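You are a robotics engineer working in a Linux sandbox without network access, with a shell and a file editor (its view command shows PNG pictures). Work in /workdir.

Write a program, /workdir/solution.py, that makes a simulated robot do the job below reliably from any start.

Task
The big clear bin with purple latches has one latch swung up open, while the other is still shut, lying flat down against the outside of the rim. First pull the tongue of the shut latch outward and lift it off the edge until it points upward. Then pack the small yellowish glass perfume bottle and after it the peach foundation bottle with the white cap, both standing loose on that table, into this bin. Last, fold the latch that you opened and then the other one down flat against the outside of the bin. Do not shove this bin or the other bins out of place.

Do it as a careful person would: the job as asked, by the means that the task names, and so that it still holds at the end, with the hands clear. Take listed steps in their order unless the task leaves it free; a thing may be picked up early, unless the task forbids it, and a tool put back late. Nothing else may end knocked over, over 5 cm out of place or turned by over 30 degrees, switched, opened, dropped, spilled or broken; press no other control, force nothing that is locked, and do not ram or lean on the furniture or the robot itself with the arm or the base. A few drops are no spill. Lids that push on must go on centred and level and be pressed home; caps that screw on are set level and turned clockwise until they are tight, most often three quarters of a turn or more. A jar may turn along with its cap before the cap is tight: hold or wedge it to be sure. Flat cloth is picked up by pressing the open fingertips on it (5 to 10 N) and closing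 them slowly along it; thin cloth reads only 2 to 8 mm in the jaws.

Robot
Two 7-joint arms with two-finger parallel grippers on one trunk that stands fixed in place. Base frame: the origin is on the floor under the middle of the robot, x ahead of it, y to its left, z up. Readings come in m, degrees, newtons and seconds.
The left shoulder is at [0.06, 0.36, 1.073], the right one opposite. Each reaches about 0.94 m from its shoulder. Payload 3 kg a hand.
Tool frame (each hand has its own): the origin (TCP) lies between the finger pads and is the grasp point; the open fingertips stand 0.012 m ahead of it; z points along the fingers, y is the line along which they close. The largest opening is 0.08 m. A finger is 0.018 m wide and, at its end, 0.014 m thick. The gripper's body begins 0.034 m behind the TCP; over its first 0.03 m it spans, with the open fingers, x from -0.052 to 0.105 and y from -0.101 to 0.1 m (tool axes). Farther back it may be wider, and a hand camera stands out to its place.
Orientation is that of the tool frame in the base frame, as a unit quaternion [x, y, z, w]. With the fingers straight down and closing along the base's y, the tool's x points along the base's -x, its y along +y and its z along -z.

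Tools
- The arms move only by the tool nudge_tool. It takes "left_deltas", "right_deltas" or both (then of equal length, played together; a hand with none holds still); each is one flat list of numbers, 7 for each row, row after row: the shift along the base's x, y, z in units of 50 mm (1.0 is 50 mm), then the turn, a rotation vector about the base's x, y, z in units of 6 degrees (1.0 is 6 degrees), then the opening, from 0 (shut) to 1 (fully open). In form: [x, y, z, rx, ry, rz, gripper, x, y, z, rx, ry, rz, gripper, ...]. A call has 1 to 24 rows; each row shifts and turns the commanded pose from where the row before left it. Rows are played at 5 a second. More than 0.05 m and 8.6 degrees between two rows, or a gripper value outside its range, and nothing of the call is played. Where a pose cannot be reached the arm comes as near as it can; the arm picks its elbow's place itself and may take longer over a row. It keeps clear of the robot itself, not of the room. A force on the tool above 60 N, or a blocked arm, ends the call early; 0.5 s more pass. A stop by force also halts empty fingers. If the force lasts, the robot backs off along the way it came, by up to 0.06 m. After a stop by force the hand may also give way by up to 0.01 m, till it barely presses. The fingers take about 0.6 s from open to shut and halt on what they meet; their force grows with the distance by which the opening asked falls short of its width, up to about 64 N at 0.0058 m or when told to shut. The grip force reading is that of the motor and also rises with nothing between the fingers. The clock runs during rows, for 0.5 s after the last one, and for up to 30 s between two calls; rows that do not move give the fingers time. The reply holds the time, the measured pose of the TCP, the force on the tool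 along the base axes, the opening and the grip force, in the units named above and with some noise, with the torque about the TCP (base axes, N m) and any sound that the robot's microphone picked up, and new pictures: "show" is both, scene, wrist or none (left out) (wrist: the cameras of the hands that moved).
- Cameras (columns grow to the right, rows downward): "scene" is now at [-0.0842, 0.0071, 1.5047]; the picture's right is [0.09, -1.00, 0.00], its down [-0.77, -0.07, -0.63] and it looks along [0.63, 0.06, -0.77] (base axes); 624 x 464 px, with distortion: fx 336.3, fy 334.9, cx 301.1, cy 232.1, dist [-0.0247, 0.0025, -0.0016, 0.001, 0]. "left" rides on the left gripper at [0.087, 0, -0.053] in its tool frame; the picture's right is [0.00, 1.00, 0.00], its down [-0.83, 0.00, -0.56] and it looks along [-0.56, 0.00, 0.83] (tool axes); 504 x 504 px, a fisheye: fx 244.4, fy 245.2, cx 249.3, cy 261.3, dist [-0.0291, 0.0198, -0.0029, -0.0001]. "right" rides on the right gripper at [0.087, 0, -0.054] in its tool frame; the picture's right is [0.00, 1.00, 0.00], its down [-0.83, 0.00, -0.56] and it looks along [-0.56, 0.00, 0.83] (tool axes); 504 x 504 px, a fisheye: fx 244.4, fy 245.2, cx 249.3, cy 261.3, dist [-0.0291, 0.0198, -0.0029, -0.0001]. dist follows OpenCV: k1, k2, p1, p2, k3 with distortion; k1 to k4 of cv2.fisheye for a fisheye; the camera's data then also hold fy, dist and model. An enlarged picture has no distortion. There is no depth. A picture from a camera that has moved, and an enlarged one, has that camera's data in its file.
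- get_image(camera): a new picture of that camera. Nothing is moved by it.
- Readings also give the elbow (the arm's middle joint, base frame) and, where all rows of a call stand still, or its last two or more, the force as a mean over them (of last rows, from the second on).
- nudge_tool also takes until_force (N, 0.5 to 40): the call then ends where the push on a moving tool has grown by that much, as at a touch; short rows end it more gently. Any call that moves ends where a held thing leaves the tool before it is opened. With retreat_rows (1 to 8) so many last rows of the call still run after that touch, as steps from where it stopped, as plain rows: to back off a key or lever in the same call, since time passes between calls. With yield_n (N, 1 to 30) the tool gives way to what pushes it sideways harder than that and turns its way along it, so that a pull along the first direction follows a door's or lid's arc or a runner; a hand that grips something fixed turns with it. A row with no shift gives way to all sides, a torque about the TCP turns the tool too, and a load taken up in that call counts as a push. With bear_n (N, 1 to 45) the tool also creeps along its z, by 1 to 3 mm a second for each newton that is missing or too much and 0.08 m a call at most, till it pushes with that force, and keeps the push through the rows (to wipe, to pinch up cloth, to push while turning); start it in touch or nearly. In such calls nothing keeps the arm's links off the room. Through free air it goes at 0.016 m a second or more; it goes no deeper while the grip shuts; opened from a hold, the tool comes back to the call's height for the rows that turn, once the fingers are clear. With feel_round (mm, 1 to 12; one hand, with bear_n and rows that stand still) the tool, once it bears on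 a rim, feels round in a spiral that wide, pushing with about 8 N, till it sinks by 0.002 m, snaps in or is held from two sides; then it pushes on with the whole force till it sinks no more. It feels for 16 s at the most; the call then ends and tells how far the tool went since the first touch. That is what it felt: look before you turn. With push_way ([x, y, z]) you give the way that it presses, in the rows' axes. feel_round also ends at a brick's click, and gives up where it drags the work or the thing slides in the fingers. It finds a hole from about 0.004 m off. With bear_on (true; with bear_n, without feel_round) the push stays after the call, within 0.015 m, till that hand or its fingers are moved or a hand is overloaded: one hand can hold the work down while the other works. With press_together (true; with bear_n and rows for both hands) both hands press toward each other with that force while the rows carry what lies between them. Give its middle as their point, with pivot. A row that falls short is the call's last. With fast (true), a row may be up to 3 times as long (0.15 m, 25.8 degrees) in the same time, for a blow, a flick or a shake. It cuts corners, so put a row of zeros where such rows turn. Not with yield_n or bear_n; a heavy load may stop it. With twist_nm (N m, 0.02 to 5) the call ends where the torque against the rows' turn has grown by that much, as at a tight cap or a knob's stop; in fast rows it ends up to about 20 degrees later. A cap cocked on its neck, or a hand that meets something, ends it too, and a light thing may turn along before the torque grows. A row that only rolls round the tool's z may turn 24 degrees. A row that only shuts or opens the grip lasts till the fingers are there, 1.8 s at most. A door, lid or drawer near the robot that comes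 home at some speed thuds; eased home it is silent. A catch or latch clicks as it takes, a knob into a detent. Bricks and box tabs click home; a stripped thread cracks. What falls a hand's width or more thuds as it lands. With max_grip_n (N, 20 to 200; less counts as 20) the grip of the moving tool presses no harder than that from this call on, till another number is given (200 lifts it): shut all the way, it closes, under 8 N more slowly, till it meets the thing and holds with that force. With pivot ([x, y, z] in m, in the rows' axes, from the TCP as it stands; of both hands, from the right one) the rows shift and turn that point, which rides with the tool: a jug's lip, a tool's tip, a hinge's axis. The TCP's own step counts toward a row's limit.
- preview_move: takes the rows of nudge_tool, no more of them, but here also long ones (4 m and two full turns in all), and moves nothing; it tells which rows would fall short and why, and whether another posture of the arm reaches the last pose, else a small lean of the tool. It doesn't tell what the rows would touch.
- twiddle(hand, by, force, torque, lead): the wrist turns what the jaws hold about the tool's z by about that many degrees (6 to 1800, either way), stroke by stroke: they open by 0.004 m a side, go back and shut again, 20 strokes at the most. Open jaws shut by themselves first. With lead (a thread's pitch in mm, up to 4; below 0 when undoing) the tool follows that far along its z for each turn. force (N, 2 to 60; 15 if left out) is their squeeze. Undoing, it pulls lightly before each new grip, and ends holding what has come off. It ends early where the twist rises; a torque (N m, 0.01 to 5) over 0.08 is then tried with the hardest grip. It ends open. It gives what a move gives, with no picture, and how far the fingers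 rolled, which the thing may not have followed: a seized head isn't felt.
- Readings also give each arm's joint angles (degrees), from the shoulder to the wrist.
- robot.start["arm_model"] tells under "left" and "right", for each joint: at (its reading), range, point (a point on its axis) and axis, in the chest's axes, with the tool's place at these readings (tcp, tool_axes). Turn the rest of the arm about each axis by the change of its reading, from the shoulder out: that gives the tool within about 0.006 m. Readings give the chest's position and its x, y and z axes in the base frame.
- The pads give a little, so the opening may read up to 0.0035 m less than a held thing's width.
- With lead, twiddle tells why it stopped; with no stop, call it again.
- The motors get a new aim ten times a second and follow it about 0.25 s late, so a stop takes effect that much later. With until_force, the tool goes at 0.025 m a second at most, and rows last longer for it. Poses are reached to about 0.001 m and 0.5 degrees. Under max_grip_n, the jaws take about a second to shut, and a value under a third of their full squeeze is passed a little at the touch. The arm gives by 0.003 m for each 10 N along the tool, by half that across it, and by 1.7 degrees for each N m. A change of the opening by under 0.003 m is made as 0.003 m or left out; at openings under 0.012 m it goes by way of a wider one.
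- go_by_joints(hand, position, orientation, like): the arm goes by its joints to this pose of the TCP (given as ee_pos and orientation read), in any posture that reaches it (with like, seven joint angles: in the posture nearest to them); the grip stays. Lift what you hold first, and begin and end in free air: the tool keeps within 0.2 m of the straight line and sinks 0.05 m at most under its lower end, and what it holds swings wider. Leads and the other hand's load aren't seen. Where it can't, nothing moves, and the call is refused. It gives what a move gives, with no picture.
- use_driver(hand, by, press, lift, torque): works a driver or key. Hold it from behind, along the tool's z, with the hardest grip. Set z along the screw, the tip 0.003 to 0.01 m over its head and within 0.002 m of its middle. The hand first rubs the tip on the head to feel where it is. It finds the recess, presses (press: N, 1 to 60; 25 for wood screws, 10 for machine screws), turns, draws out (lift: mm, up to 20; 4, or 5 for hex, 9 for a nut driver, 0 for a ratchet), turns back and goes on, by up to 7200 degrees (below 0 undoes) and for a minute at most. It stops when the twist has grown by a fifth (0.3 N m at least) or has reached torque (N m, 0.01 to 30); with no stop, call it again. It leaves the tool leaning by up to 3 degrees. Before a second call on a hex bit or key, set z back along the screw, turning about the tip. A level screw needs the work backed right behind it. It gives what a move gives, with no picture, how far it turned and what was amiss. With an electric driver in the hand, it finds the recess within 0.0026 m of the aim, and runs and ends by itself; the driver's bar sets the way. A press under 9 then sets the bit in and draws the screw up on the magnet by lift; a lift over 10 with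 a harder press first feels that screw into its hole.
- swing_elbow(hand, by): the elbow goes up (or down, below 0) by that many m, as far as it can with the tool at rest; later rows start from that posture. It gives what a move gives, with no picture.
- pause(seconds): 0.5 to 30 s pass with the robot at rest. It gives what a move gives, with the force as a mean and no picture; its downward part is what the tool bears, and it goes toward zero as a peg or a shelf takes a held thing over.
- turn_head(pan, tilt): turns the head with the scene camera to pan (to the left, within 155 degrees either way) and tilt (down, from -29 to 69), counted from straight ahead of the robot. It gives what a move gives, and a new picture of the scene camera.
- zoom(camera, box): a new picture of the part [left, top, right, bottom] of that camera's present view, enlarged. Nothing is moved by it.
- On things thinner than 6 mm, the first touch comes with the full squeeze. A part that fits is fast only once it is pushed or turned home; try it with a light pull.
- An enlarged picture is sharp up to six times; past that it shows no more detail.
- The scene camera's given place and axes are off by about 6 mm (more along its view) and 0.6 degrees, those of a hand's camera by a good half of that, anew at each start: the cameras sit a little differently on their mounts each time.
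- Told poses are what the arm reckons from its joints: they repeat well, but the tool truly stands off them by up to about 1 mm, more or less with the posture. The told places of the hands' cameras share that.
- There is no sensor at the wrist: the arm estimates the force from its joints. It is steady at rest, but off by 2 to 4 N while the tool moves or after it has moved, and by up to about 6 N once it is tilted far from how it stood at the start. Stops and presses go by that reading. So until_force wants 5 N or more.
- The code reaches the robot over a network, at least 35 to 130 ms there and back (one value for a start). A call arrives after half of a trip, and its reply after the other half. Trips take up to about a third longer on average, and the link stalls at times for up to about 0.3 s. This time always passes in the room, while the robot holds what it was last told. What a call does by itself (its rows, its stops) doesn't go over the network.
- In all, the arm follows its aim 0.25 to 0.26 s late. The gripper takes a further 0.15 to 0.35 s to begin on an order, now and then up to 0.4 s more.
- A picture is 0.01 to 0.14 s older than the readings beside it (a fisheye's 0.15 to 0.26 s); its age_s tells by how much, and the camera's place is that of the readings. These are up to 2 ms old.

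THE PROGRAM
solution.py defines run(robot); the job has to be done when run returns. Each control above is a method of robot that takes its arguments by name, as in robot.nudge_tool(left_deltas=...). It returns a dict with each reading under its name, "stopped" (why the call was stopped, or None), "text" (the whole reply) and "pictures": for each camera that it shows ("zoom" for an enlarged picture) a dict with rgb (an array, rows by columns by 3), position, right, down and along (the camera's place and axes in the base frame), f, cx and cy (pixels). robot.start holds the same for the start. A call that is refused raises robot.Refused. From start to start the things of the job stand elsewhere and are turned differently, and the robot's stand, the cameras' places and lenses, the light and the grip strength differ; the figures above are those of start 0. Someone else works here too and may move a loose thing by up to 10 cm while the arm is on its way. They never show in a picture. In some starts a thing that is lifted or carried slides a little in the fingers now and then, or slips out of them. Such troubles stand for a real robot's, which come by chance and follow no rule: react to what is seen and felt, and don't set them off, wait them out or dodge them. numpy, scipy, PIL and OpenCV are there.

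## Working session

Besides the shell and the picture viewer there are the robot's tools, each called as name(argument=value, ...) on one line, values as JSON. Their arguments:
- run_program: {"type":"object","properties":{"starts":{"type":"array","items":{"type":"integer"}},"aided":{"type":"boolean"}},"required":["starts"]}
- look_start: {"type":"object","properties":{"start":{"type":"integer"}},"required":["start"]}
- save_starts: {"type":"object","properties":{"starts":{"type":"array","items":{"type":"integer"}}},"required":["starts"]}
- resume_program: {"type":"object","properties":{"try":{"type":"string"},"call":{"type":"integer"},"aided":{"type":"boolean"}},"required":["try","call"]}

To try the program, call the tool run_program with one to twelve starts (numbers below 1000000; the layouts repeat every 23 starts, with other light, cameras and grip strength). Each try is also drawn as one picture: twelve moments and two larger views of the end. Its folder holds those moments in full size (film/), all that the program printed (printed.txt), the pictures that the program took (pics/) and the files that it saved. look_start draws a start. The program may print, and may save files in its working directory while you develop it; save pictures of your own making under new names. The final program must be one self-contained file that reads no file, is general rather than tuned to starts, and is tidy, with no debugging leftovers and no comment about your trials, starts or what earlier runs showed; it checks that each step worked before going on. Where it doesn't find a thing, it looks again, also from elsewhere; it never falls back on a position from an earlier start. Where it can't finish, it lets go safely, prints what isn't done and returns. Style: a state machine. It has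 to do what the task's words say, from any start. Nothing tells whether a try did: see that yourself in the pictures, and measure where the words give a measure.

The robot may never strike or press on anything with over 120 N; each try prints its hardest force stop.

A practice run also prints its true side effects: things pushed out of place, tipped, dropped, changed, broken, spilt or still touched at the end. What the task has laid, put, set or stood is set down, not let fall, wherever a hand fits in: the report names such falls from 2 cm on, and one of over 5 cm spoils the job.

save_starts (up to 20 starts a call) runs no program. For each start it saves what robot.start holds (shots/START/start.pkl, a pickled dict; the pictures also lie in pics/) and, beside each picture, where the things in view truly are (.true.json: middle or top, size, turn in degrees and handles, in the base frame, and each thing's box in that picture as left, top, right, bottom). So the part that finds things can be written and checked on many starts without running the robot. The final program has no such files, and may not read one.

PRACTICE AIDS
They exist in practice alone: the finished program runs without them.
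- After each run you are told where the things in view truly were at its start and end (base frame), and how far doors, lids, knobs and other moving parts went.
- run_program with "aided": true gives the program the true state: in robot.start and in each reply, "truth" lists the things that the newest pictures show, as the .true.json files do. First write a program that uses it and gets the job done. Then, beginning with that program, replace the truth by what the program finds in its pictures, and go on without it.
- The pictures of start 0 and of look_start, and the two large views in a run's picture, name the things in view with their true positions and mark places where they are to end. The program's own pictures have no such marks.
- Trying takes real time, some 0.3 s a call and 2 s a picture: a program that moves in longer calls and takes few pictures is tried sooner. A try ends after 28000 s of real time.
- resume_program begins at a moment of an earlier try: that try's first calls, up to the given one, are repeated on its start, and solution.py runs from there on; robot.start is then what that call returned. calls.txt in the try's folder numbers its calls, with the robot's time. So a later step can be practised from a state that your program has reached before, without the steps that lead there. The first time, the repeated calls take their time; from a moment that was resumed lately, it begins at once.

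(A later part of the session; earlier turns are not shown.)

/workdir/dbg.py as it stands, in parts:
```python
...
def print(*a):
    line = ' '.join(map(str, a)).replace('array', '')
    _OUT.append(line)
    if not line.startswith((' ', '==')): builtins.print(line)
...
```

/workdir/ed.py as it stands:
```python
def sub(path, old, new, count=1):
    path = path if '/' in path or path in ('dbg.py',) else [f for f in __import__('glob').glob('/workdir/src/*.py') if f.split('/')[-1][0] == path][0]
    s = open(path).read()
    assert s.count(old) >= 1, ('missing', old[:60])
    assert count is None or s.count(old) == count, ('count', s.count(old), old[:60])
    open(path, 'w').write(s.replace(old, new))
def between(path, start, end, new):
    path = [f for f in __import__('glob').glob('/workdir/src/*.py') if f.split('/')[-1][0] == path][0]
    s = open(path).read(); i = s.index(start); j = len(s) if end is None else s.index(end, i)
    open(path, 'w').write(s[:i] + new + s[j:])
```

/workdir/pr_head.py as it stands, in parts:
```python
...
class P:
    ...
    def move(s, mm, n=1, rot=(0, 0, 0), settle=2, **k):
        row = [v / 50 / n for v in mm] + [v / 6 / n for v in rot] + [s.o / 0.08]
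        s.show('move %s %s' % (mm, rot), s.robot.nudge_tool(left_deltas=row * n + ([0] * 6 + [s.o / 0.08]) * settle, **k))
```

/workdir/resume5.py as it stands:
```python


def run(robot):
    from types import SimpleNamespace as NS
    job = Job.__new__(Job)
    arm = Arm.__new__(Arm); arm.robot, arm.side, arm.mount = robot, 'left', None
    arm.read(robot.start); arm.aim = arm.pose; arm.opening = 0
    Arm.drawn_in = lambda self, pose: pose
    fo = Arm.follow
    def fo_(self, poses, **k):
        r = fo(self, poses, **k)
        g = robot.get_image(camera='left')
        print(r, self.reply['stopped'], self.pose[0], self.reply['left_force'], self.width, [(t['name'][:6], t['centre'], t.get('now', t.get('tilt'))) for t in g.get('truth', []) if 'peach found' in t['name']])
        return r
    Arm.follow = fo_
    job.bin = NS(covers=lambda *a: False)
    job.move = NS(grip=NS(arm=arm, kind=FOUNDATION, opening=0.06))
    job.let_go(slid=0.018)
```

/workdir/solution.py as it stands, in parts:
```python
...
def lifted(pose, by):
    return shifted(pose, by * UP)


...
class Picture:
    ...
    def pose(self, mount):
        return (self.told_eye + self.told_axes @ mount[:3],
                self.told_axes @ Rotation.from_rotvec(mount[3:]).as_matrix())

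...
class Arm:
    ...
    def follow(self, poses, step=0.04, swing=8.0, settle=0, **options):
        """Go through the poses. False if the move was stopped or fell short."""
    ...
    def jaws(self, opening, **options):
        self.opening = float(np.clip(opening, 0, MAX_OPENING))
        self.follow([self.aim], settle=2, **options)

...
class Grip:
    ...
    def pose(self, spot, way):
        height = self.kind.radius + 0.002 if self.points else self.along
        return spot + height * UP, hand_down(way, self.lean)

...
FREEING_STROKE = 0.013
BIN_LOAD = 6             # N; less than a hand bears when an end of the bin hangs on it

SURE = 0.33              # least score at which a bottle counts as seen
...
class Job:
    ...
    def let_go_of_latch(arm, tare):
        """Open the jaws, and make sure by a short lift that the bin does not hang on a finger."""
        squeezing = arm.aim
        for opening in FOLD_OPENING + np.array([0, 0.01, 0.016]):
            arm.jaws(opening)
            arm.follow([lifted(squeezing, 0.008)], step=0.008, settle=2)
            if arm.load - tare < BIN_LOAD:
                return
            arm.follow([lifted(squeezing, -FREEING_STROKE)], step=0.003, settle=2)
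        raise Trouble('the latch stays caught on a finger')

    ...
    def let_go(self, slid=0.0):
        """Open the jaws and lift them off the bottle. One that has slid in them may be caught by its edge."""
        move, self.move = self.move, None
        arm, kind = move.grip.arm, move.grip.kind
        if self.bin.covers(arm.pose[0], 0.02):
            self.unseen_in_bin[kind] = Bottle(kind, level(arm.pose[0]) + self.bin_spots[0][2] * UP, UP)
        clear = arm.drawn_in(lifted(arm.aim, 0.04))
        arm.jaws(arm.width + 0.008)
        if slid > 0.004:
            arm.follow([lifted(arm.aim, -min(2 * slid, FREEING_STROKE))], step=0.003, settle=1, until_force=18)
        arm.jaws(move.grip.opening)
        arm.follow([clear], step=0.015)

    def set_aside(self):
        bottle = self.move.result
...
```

```bash
cd /workdir && cat src/b_picture.py && sed -n 1,215p src/d_table.py
```

```text
# ---------------------------------------------------------------- pictures

class Picture:
    """A picture with its camera. `mount` (shift, rotation vector) corrects the camera's told pose."""

    def __init__(self, data, mount=np.zeros(6)):
        self.rgb = data['rgb'].astype(np.float32)
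        self.focal = np.array([data['f'], data.get('fy', data['f'])])
        self.centre = np.array([data['cx'], data['cy']])
        self.dist = np.asarray(data.get('dist', np.zeros(5)), float)
        self.fisheye = data.get('model') == 'fisheye'
        self.told_eye = np.asarray(data['position'], float)
        self.told_axes = unit([data['right'], data['down'], data['along']]).T
        self.eye, self.axes = self.pose(mount)

    def pose(self, mount):
        return (self.told_eye + self.told_axes @ mount[:3],
                self.told_axes @ Rotation.from_rotvec(mount[3:]).as_matrix())

    def project(self, points):
        """Pixels of points (..., 3); far outside the picture for those the lens cannot see."""
        x, y, z = np.moveaxis((np.asarray(points) - self.eye) @ self.axes, -1, 0)
        r = np.hypot(x, y) + 1e-12
        angle, k = np.arctan2(r, z), self.dist
        if self.fisheye:
            bent = angle * np.polyval([k[3], k[2], k[1], k[0], 1], angle ** 2)
        else:
            slope = np.tan(np.minimum(angle, 1.2))
            bent = slope * np.polyval([k[4], k[1], k[0], 1], slope ** 2)
        pixels = np.stack([x, y], -1) * (bent / r)[..., None] * self.focal + self.centre
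        return np.where((angle < 1.1)[..., None], pixels, -1000.0)

    def local_rays(self, pixels):
        """Directions of pixels (n, 2) in the camera's own axes."""
        matrix = np.array([[self.focal[0], 0, self.centre[0]], [0, self.focal[1], self.centre[1]], [0, 0, 1]])
        pixels = np.asarray(pixels, float).reshape(-1, 1, 2)
        if self.fisheye:
            flat = cv2.fisheye.undistortPoints(pixels, matrix, self.dist[:4])
        else:
            flat = cv2.undistortPoints(pixels, matrix, self.dist)
        return unit(np.column_stack([flat.reshape(-1, 2), np.ones(len(flat))]))

    def rays(self, pixels):
        return self.local_rays(pixels) @ self.axes.T

    def sample(self, layer, points, outside=0.0):
        """Values of a layer of this picture where the points (..., 3) appear."""
        x, y = np.moveaxis(self.project(points), -1, 0)
        seen = (x >= 0) & (y >= 0) & (x < layer.shape[1] - 1) & (y < layer.shape[0] - 1)
        x, y = np.where(seen, x, 0), np.where(seen, y, 0)
        i, j = y.astype(int), x.astype(int)
        fy, fx = y - i, x - j
        value = ((layer[i, j] * (1 - fx) + layer[i, j + 1] * fx) * (1 - fy)
                 + (layer[i + 1, j] * (1 - fx) + layer[i + 1, j + 1] * fx) * fy)
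        return np.where(seen, value, outside)

    def unobstructed(self):
        """A layer that is 1 where neither the lens's rim nor the gripper is in the picture."""
        offsets = (np.dstack(np.indices(self.rgb.shape[:2])[::-1]) - self.centre) / self.focal
        if not self.fisheye:
            return np.ones(offsets.shape[:2])
        between_fingers = np.abs(offsets[..., 0]) < 0.24
        return 1.0 * (np.linalg.norm(offsets, axis=2) < 0.95) * (offsets[..., 1] < 0.27 + 0.3 * between_fingers)

    def cast(self):
        """The typical red, green and blue of the picture, as shares of its green."""
        pixels = self.rgb[::4, ::4].reshape(-1, 3) + 6
        pixels = pixels[pixels.max(1) >= min(36, pixels.max())]
        return np.median(pixels / pixels[:, 1:2], axis=0)

    def tints(self, restore_highlights=False):
        """Layers of log(red / green), log(blue / green) and log(green)."""
        levels = cv2.GaussianBlur(self.rgb, (0, 0), 0.7) + 6
        if restore_highlights:
            levels = (-np.log1p(-(levels / 280) ** 2.2)) ** (1 / 2.2)
        red, green, blue = cv2.split(np.log(levels))
        return np.dstack([red - green, blue - green, green])


def blobs(mask, least_area):
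    """The connected parts of a mask, each as a mask of its own."""
    count, labels, stats, _ = cv2.connectedComponentsWithStats(mask.astype(np.uint8))
    return [labels == i for i in range(1, count) if stats[i, cv2.CC_STAT_AREA] >= least_area]


def centroid(mask):
    return np.array([columns.mean(), rows.mean()])


# ---------------------------------------------------------------- finding the bottles and free places

# Colours: ranges of log(red / green), log(blue / green) and log(green), against the table's.
TABLE_COLOUR = (-0.04, 0.04), (-0.08, 0.06), (-0.5, 0.3)
OLIVE = (-0.03, 0.18), (-0.6, -0.25), (0.0, 0.85)
LIT_OLIVE = (-0.03, 0.18), (-0.6, -0.22), (0.5, 1.45)
PEACH = (0.17, 0.42), (-0.25, -0.01), (0.2, 1.3)
LIT_PEACH = (0.14, 0.44), (-0.25, -0.01), (0.6, 1.55)
WHITE = (-0.14, 0.08), (-0.07, 0.22), (0.9, 3.0)
SILVER = (-0.09, 0.1), (-0.08, 0.2), (0.45, 3.0)
COLOUR_SLACK = 0.08, 0.08, 0.2
GLARE_MATCH = 0.85       # how well a pixel that is too bright to show its hue may match any hue
ODD_LOOKS = 0.12         # comes off the score of a bottle that leans, stands on its cap or lies in glare


@dataclass(frozen=True)
class Kind:
    """What a bottle looks like. Heights count from its base."""
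    name: str
    radius: float
    height: float
    band: tuple          # the coloured part: from, to, radius
    colours: tuple       # of that part: lying, when it faces the light, and standing
    cap_from: float
    cap_colour: tuple
    grips: tuple         # where to hold it: safely, and at a pinch

    def on_its_cap(self):
        """What it looks like upside down, as it may stand after a fall."""
        low, high, radius = self.band
        lit = self.colours[0]
        return replace(self, band=(self.height - high, self.height - low, radius), colours=(lit, lit),
                       cap_from=self.height, cap_colour=lit)


PERFUME = Kind('perfume bottle', radius=0.0185, height=0.09, band=(0.004, 0.057, 0.015),
               colours=(LIT_OLIVE, OLIVE), cap_from=0.066, cap_colour=SILVER, grips=(0.065, 0.085))
FOUNDATION = Kind('foundation bottle', radius=0.0175, height=0.118, band=(0.0, 0.085, 0.0175),
                  colours=(LIT_PEACH, PEACH), cap_from=0.085, cap_colour=WHITE, grips=(0.1, 0.112))


@dataclass
class Bottle:
    kind: Kind
    base: np.ndarray
    axis: np.ndarray
    nook: 'TableMap' = None     # the room between the rims around it, if it stands near other bins

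    @property
    def standing(self):
        return bool(self.axis[2] > 0.5)

    @property
    def leaning(self):
        return bool(0.5 < self.axis[2] < 0.99)

    @property
    def overhung(self):
        return bool(self.nook and self.nook.at(self.nook.room(), self.base) < self.kind.radius + 0.008)

    @property
    def middle(self):
        return self.base + self.axis * self.kind.height / 2


class TableView:
    """A picture whose colours are judged against the dark table's; `points` lie mostly on bare table."""

    def __init__(self, picture, points):
        self.picture = picture
        self.sample = picture.sample
        self.usable = picture.unobstructed()
        tints = picture.tints(restore_highlights=True)
        points = points[self.sample(self.usable, points) > 0.99]
        seen = np.column_stack([self.sample(tints[..., i], points) for i in range(3)])
        if len(seen) < 30:
            seen = tints[self.usable > 0]
        dark = np.sort(seen[:, 2])[len(seen) // 5]
        self.tints = tints - np.median(seen[np.abs(seen[:, 2] - dark) < 0.25], axis=0)
        self.glare = 0.0
        self.layers = {}

    def forgiving_glare(self):
        view = copy(self)
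        view.glare = GLARE_MATCH * (cv2.blur(self.picture.rgb, (3, 3))[..., :1] > 248)
        view.layers = {}
        return view

    def match(self, colour, points):
        """How well the picture shows a colour at the points, from 0 to 1."""
        if colour not in self.layers:
            low, high = np.transpose(colour)
            fits = np.minimum(self.tints - low, high - self.tints) / COLOUR_SLACK + 1
            fits[..., :2] = np.maximum(fits[..., :2], self.glare)
            self.layers[colour] = np.clip(fits, 0, 1).min(2) * self.usable
        return self.sample(self.layers[colour], points)


def grid(centre, half, step):
    steps = np.arange(-round(half / step), round(half / step) + 1) * step
    return centre + np.stack(np.broadcast_arrays(steps[:, None], steps, 0), -1)


def bottle_evidence(view, kind, bases, axes, on_table):
    """For each trial place of a bottle: how well a view bears it out, and how much that view can tell."""
    low, high, radius = kind.band
    upright = bool(axes[0, 2] > 0.5)
    sight = view.picture.eye - (bases + axes * (low + high) / 2)
    distance = np.linalg.norm(sight, axis=1)
    blur = 0.001 + 0.006 * np.median(distance)
    side = np.cross(axes, unit(sight)) + 1e-9
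    slant = np.linalg.norm(side, axis=1)
    frame = np.stack([axes, unit(side), np.cross(unit(side), axes)], 1)
    stretch = 1 / np.maximum(slant, 0.25)[:, None]
    slope = (unit(sight) * axes).sum(1)[:, None] * stretch

    def share(colour, part, fractions, offsets):
        """Mean match over points along a part of the bottle's outline, at offsets from its middle line."""
        fractions, offsets = np.reshape(fractions, (-1, 1, 1)), np.array(offsets)
        depth = np.sqrt(np.maximum(radius ** 2 - offsets ** 2, 0))
        first = low + np.minimum(2 * depth * slope, 0)
        last = np.clip(high + 2 * depth * slope, high, kind.cap_from)
        margin = blur * stretch
        start, stop = {'band': (first + margin, last - margin),
                       'past': (first - margin, last + margin),
                       'cap': (kind.cap_from, kind.height),
                       'top': (kind.height, kind.height)}[part]
        if part == 'top':
            depth = depth * (1 - 2 * fractions)
        local = np.stack(np.broadcast_arrays(start + fractions * (stop - start), offsets, depth), -1)
        return view.match(colour, bases[:, None] + local @ frame).mean((0, 2))

    along = np.linspace(0, 1, 6)
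    middle = (-radius / 2, 0, radius / 2)
    flanks = [sign * (radius + blur + np.array([0, 0.006])) for sign in (-1, 1)]
    colour = kind.colours[upright]
    inside = share(colour, 'band', along, (0.0025 - radius, *middle, radius - 0.0025))
    beside = np.maximum(*(share(colour, 'band', along, flank) for flank in flanks))
    past = share(colour, 'past', (0, 1), middle)
    cap = share(kind.cap_colour, 'top' if upright else 'cap', (0.2, 0.5, 0.8), middle)
    score = (inside - 0.8 * beside - 0.35 * past) * (0.55 + 0.45 * cap)
    if on_table:
        bare = np.maximum(*(share(TABLE_COLOUR, 'band', along[:3], 1.4 * flank) for flank in flanks))
        score *= 0.4 + 0.6 * bare
    ends = bases[:, None] + np.array([[low], [high]]) * axes[:, None]
    weight = view.sample(view.usable, ends).min(1) * np.clip(2.5 * slant - 0.4, 0, 1) / distance
    return score, weight


def bottle_scores(views, kind, bases, axes, on_table=True):
    scores, weights = np.swapaxes([bottle_evidence(view, kind, bases, axes, on_table) for view in views], 0, 1)
    return (scores * weights).sum(0) / (weights.sum(0) + 0.3)


def fit_bottle(views, kind, places, on_table, tilt):
    """The base and axis that suit the views best, for a bottle that is tilted by some degrees, and their score."""
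    middle, upright = np.mean(kind.band[:2]), tilt < 60
    across, up = np.sin(np.radians(tilt)), np.cos(np.radians(tilt))

    def poses(trials):
        """Bases and axes for rows of x, y and bearing."""
        feet, ways = np.column_stack([trials[:, :2], np.full(len(trials), places[0, 2])]), heading(trials[:, 2])
        return feet + across * (kind.radius * UP - middle * ways), across * ways + up * UP

    def best(trials):
        scores = bottle_scores(views, kind, *poses(trials), on_table)
        return trials[np.argmax(scores)], scores.max()

    middles = places + (up * middle + across * kind.radius) * UP
    likely = sum(view.match(kind.colours[upright], middles) for view in views)
    if on_table:
        ring = middles[:, None] + 0.035 * heading(np.arange(0, 360, 45))
        near = likely > 0.3
        likely[near] *= 0.2 + sum(view.match(TABLE_COLOUR, ring[near]).mean(1) for view in views)
    picked = places[np.argsort(-likely)[:300 if tilt else 1500]]
    bearings = range(0, 360, 15) if tilt else [0]
    trial, score = best(np.array([(*place[:2], b) for place in picked for b in bearings]))
    for step in (0.002, 0.0007):
        shifts = grid(np.zeros(3), 3 * step, step).reshape(-1, 3)
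        spins = np.arange(-3, 4) * step * 1500 if tilt else [0]
        trial, score = best(np.vstack([trial + shifts + spin * UP for spin in spins]))
    (base,), (axis,) = poses(trial[None])
    return base, axis, score


def fit_in_glare(views, kind, places):
    """The same for a lying bottle that is overexposed. What is left of its hue tells which end is the cap."""
    base, axis, score = fit_bottle([view.forgiving_glare() for view in views], kind, places, True, 90)
    bases, axes = np.array([base, base + kind.height * axis]), np.array([axis, -axis])
    better = np.argmax(bottle_scores(views, kind, bases, axes))
    return bases[better], axes[better], score


def find_bottle(views, kind, places, on_table=True, standing=(True, False)):
    """The bottle of a kind at one of the places, and how sure that is (up to 1)."""
    found, sure = None, 0.0
    for upright in standing:
        base, axis, score = fit_bottle(views, kind, places, on_table, 0 if upright else 90)
        if score > sure + (0 if upright else 0.05):
            found, sure = Bottle(kind, base, axis), score
    if on_table and len(views) > 1 and sure < 0.5:
        odd = [fit_in_glare(views, kind, places),
               fit_bottle(views, kind.on_its_cap(), places, on_table, 0),
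               *(fit_bottle(views, kind, places, on_table, tilt) for tilt in (22, 35, 50))]
        for base, axis, score in odd:
            if score - ODD_LOOKS > sure:
                found, sure = Bottle(kind, base, axis), score - ODD_LOOKS
    return found, sure


class TableMap:
    """Where the table has been seen to be bare."""
```

```bash
cd /workdir && python3 - <<'EOF'
from ed import *
sub('j', """        if slid > 0.004:
            arm.follow([lifted(arm.aim, -min(2 * slid, FREEING_STROKE))], step=0.003, settle=1, until_force=18)
        arm.jaws(move.grip.opening)
""", """        arm.jaws(move.grip.opening)
        if slid > 0.004:
            arm.follow([lifted(arm.aim, -min(2 * slid, FREEING_STROKE))], step=0.002, settle=1, until_force=25)
""")
EOF
cat src/*.py resume5.py > solution.py
```

```text
(no output)
```

resume_program(try="077_start458120", call=234, aided=true)

```text
start 458120: the program ran to its end; ended at 334 s after 8 calls; force stops 0; side effects: none; picture: runs/090_start458120/film.png
truly, at the start (base frame, m): purple bin latch middle [0.702, 0.042, 0.902], turned to 0.0 degrees (shut 0.0, open 180.0); slim perfume bottle middle [0.564, -0.287, 0.778], turned -63.0 degrees; brow kit bin middle [0.711, 0.23, 0.823], turned -3.0 degrees; peach foundation bottle middle [0.545, -0.097, 0.792], turned -14.0 degrees; purple bin latch middle [0.72, 0.418, 0.919], turned to 180.0 degrees (shut 0.0, open 180.0)
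truly, at the end (base frame, m): purple bin latch middle [0.704, 0.045, 0.918], turned to 180.0 degrees (shut 0.0, open 180.0); slim perfume bottle middle [0.741, 0.285, 0.83], turned 10.0 degrees; brow kit bin middle [0.711, 0.233, 0.823], turned -2.0 degrees; peach foundation bottle middle [0.669, 0.294, 0.844], turned 29.0 degrees; purple bin latch middle [0.719, 0.421, 0.918], turned to 180.0 degrees (shut 0.0, open 180.0); cream brow kit middle [0.674, 0.299, 0.779], turned 105.0 degrees; cream brow kit middle [0.744, 0.285, 0.779], turned 109.0 degrees; mascara bag middle [0.661, 0.317, 0.755], turned 88.0 degrees; mascara bag middle [0.77, 0.313, 0.755], turned 88.0 degrees; mascara bag middle [0.655, 0.151, 0.791], turned 84.0 degrees; navy brow kit middle [0.739, 0.136, 0.815], turned 106.0 degrees; mascara bag middle [0.761, 0.145, 0.791], turned 88.0 degrees; mascara bag middle [0.654, 0.152, 0.755], turned 87.0 degrees; mascara bag middle [0.762, 0.147, 0.755], turned 88.0 degrees; silver mascara middle [0.894, 0.394, 0.853], turned 17.0 degrees; silver mascara middle [0.939, 0.389, 0.853], turned 60.0 degrees
truly, parts that move: purple bin latch turns from 0 (shut) to 180 (open) degrees: 0 at the start, 0 to 0 on the way, 0 at the end; purple bin latch turns from 0 (shut) to 180 (open) degrees: 180 at the start, 180 to 180 on the way, 180 at the end; purple bin latch turns from 0 (shut) to 180 (open) degrees: 180 at the start, 180 to 180 on the way, 180 at the end; purple bin latch turns from 0 (shut) to 180 (open) degrees: 180 at the start, 180 to 180 on the way, 180 at the end
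True None [0.6722 0.2988 0.9021] [-0.2, 1.1, 1.5] 0.0433 [('peach ', [0.669, 0.297, 0.844], 2)]
True None [0.6722 0.2988 0.9024] [-0.5, 1.2, 1.0] 0.0603 [('peach ', [0.669, 0.291, 0.845], 4)]
True None [0.6739 0.2975 0.8974] [-0.2, -1.3, 16.9] 0.0606 [('peach ', [0.669, 0.29, 0.84], 4)]
True None [0.6719 0.2988 0.9422] [-0.3, 0.8, -0.4] 0.0603 [('peach ', [0.669, 0.294, 0.844], 0)]
```

```bash
cd /workdir && python3 - <<'EOF'
from ed import *
sub('j', """        if slid > 0.004:
            arm.follow([lifted(arm.aim, -min(2 * slid, FREEING_STROKE))], step=0.002, settle=1, until_force=25)
        arm.follow([clear], step=0.015)
""", """        if slid > 0.004:
            self.work_free(arm, min(2 * slid, FREEING_STROKE))
        arm.follow([clear], step=0.015)

    @staticmethod
    def work_free(arm, depth):
        \"\"\"Move the open fingers up and down a bottle till they go down with nothing in their way.\"\"\"
        start, tare = arm.aim, arm.load
        for _ in range(4):
            arm.follow([lifted(start, 0.006)], settle=1)
            arm.follow([lifted(start, -depth)], step=0.003, settle=2, until_force=25)
            if tare - arm.load < CAUGHT_FORCE and arm.pose[0][2] < start[0][2] - depth + 0.003:
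                return
""")
sub('j', "BIN_LOAD = 6             # N; less than a hand bears when an end of the bin hangs on it\n", "CAUGHT_FORCE = 6         # N; a free hand feels less\n")
sub('j', "< BIN_LOAD", "< CAUGHT_FORCE")
EOF
cat src/*.py resume5.py > solution.py
```

```text
(no output)
```

resume_program(try="077_start458120", call=234, aided=true)

```text
start 458120: the program ran to its end; ended at 335 s after 10 calls; force stops 0; side effects: none; picture: runs/091_start458120/film.png
truly, at the start (base frame, m): purple bin latch middle [0.702, 0.042, 0.902], turned to 0.0 degrees (shut 0.0, open 180.0); slim perfume bottle middle [0.564, -0.287, 0.778], turned -63.0 degrees; brow kit bin middle [0.711, 0.23, 0.823], turned -3.0 degrees; peach foundation bottle middle [0.545, -0.097, 0.792], turned -14.0 degrees; purple bin latch middle [0.72, 0.418, 0.919], turned to 180.0 degrees (shut 0.0, open 180.0)
truly, at the end (base frame, m): purple bin latch middle [0.704, 0.045, 0.918], turned to 180.0 degrees (shut 0.0, open 180.0); slim perfume bottle middle [0.741, 0.285, 0.83], turned 10.0 degrees; brow kit bin middle [0.711, 0.233, 0.823], turned -2.0 degrees; peach foundation bottle middle [0.668, 0.288, 0.844], turned 30.0 degrees; purple bin latch middle [0.719, 0.421, 0.918], turned to 180.0 degrees (shut 0.0, open 180.0); cream brow kit middle [0.674, 0.298, 0.779], turned 105.0 degrees; cream brow kit middle [0.744, 0.285, 0.779], turned 109.0 degrees; mascara bag middle [0.661, 0.317, 0.755], turned 88.0 degrees; mascara bag middle [0.77, 0.313, 0.755], turned 88.0 degrees; mascara bag middle [0.655, 0.151, 0.791], turned 84.0 degrees; navy brow kit middle [0.739, 0.136, 0.815], turned 106.0 degrees; mascara bag middle [0.761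, 0.145, 0.791], turned 88.0 degrees; mascara bag middle [0.654, 0.152, 0.755], turned 87.0 degrees; mascara bag middle [0.762, 0.147, 0.755], turned 88.0 degrees; silver mascara middle [0.894, 0.394, 0.853], turned 17.0 degrees; silver mascara middle [0.939, 0.389, 0.853], turned 60.0 degrees
truly, parts that move: purple bin latch turns from 0 (shut) to 180 (open) degrees: 0 at the start, 0 to 0 on the way, 0 at the end; purple bin latch turns from 0 (shut) to 180 (open) degrees: 180 at the start, 180 to 180 on the way, 180 at the end; purple bin latch turns from 0 (shut) to 180 (open) degrees: 180 at the start, 180 to 180 on the way, 180 at the end; purple bin latch turns from 0 (shut) to 180 (open) degrees: 180 at the start, 180 to 180 on the way, 180 at the end
True None [0.6722 0.2988 0.9021] [-0.2, 1.1, 1.5] 0.0433 [('peach ', [0.669, 0.297, 0.844], 2)]
True None [0.6722 0.2988 0.9024] [-0.5, 1.2, 1.0] 0.0603 [('peach ', [0.669, 0.291, 0.845], 4)]
True None [0.672  0.2987 0.9078] [1.5, 0.9, -0.1] 0.0603 [('peach ', [0.668, 0.288, 0.849], 1)]
True None [0.6723 0.2979 0.8895] [-1.0, 0.8, 0.6] 0.0603 [('peach ', [0.668, 0.288, 0.844], 0)]
True None [0.6718 0.2979 0.9425] [0.2, 1.3, 0.9] 0.0603 [('peach ', [0.668, 0.288, 0.844], 0)]
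```

```bash
cd /workdir && cat src/*.py > solution.py && python3 lint.py && rm -rf src_v12 && cp -r src src_v12 && cp solution.py solution_clean_v12.py && python3 -c "
import random
random.seed(1201)
n=[random.randrange(100000,999999) for _ in range(12)]
print(n,[k%23 for k in n])"
```

```text
1898 lines
[303239, 293139, 485519, 240185, 507139, 570740, 144077, 533800, 137062, 220021, 414362, 555902] [7, 4, 12, 19, 12, 18, 5, 16, 5, 3, 17, 15]
```

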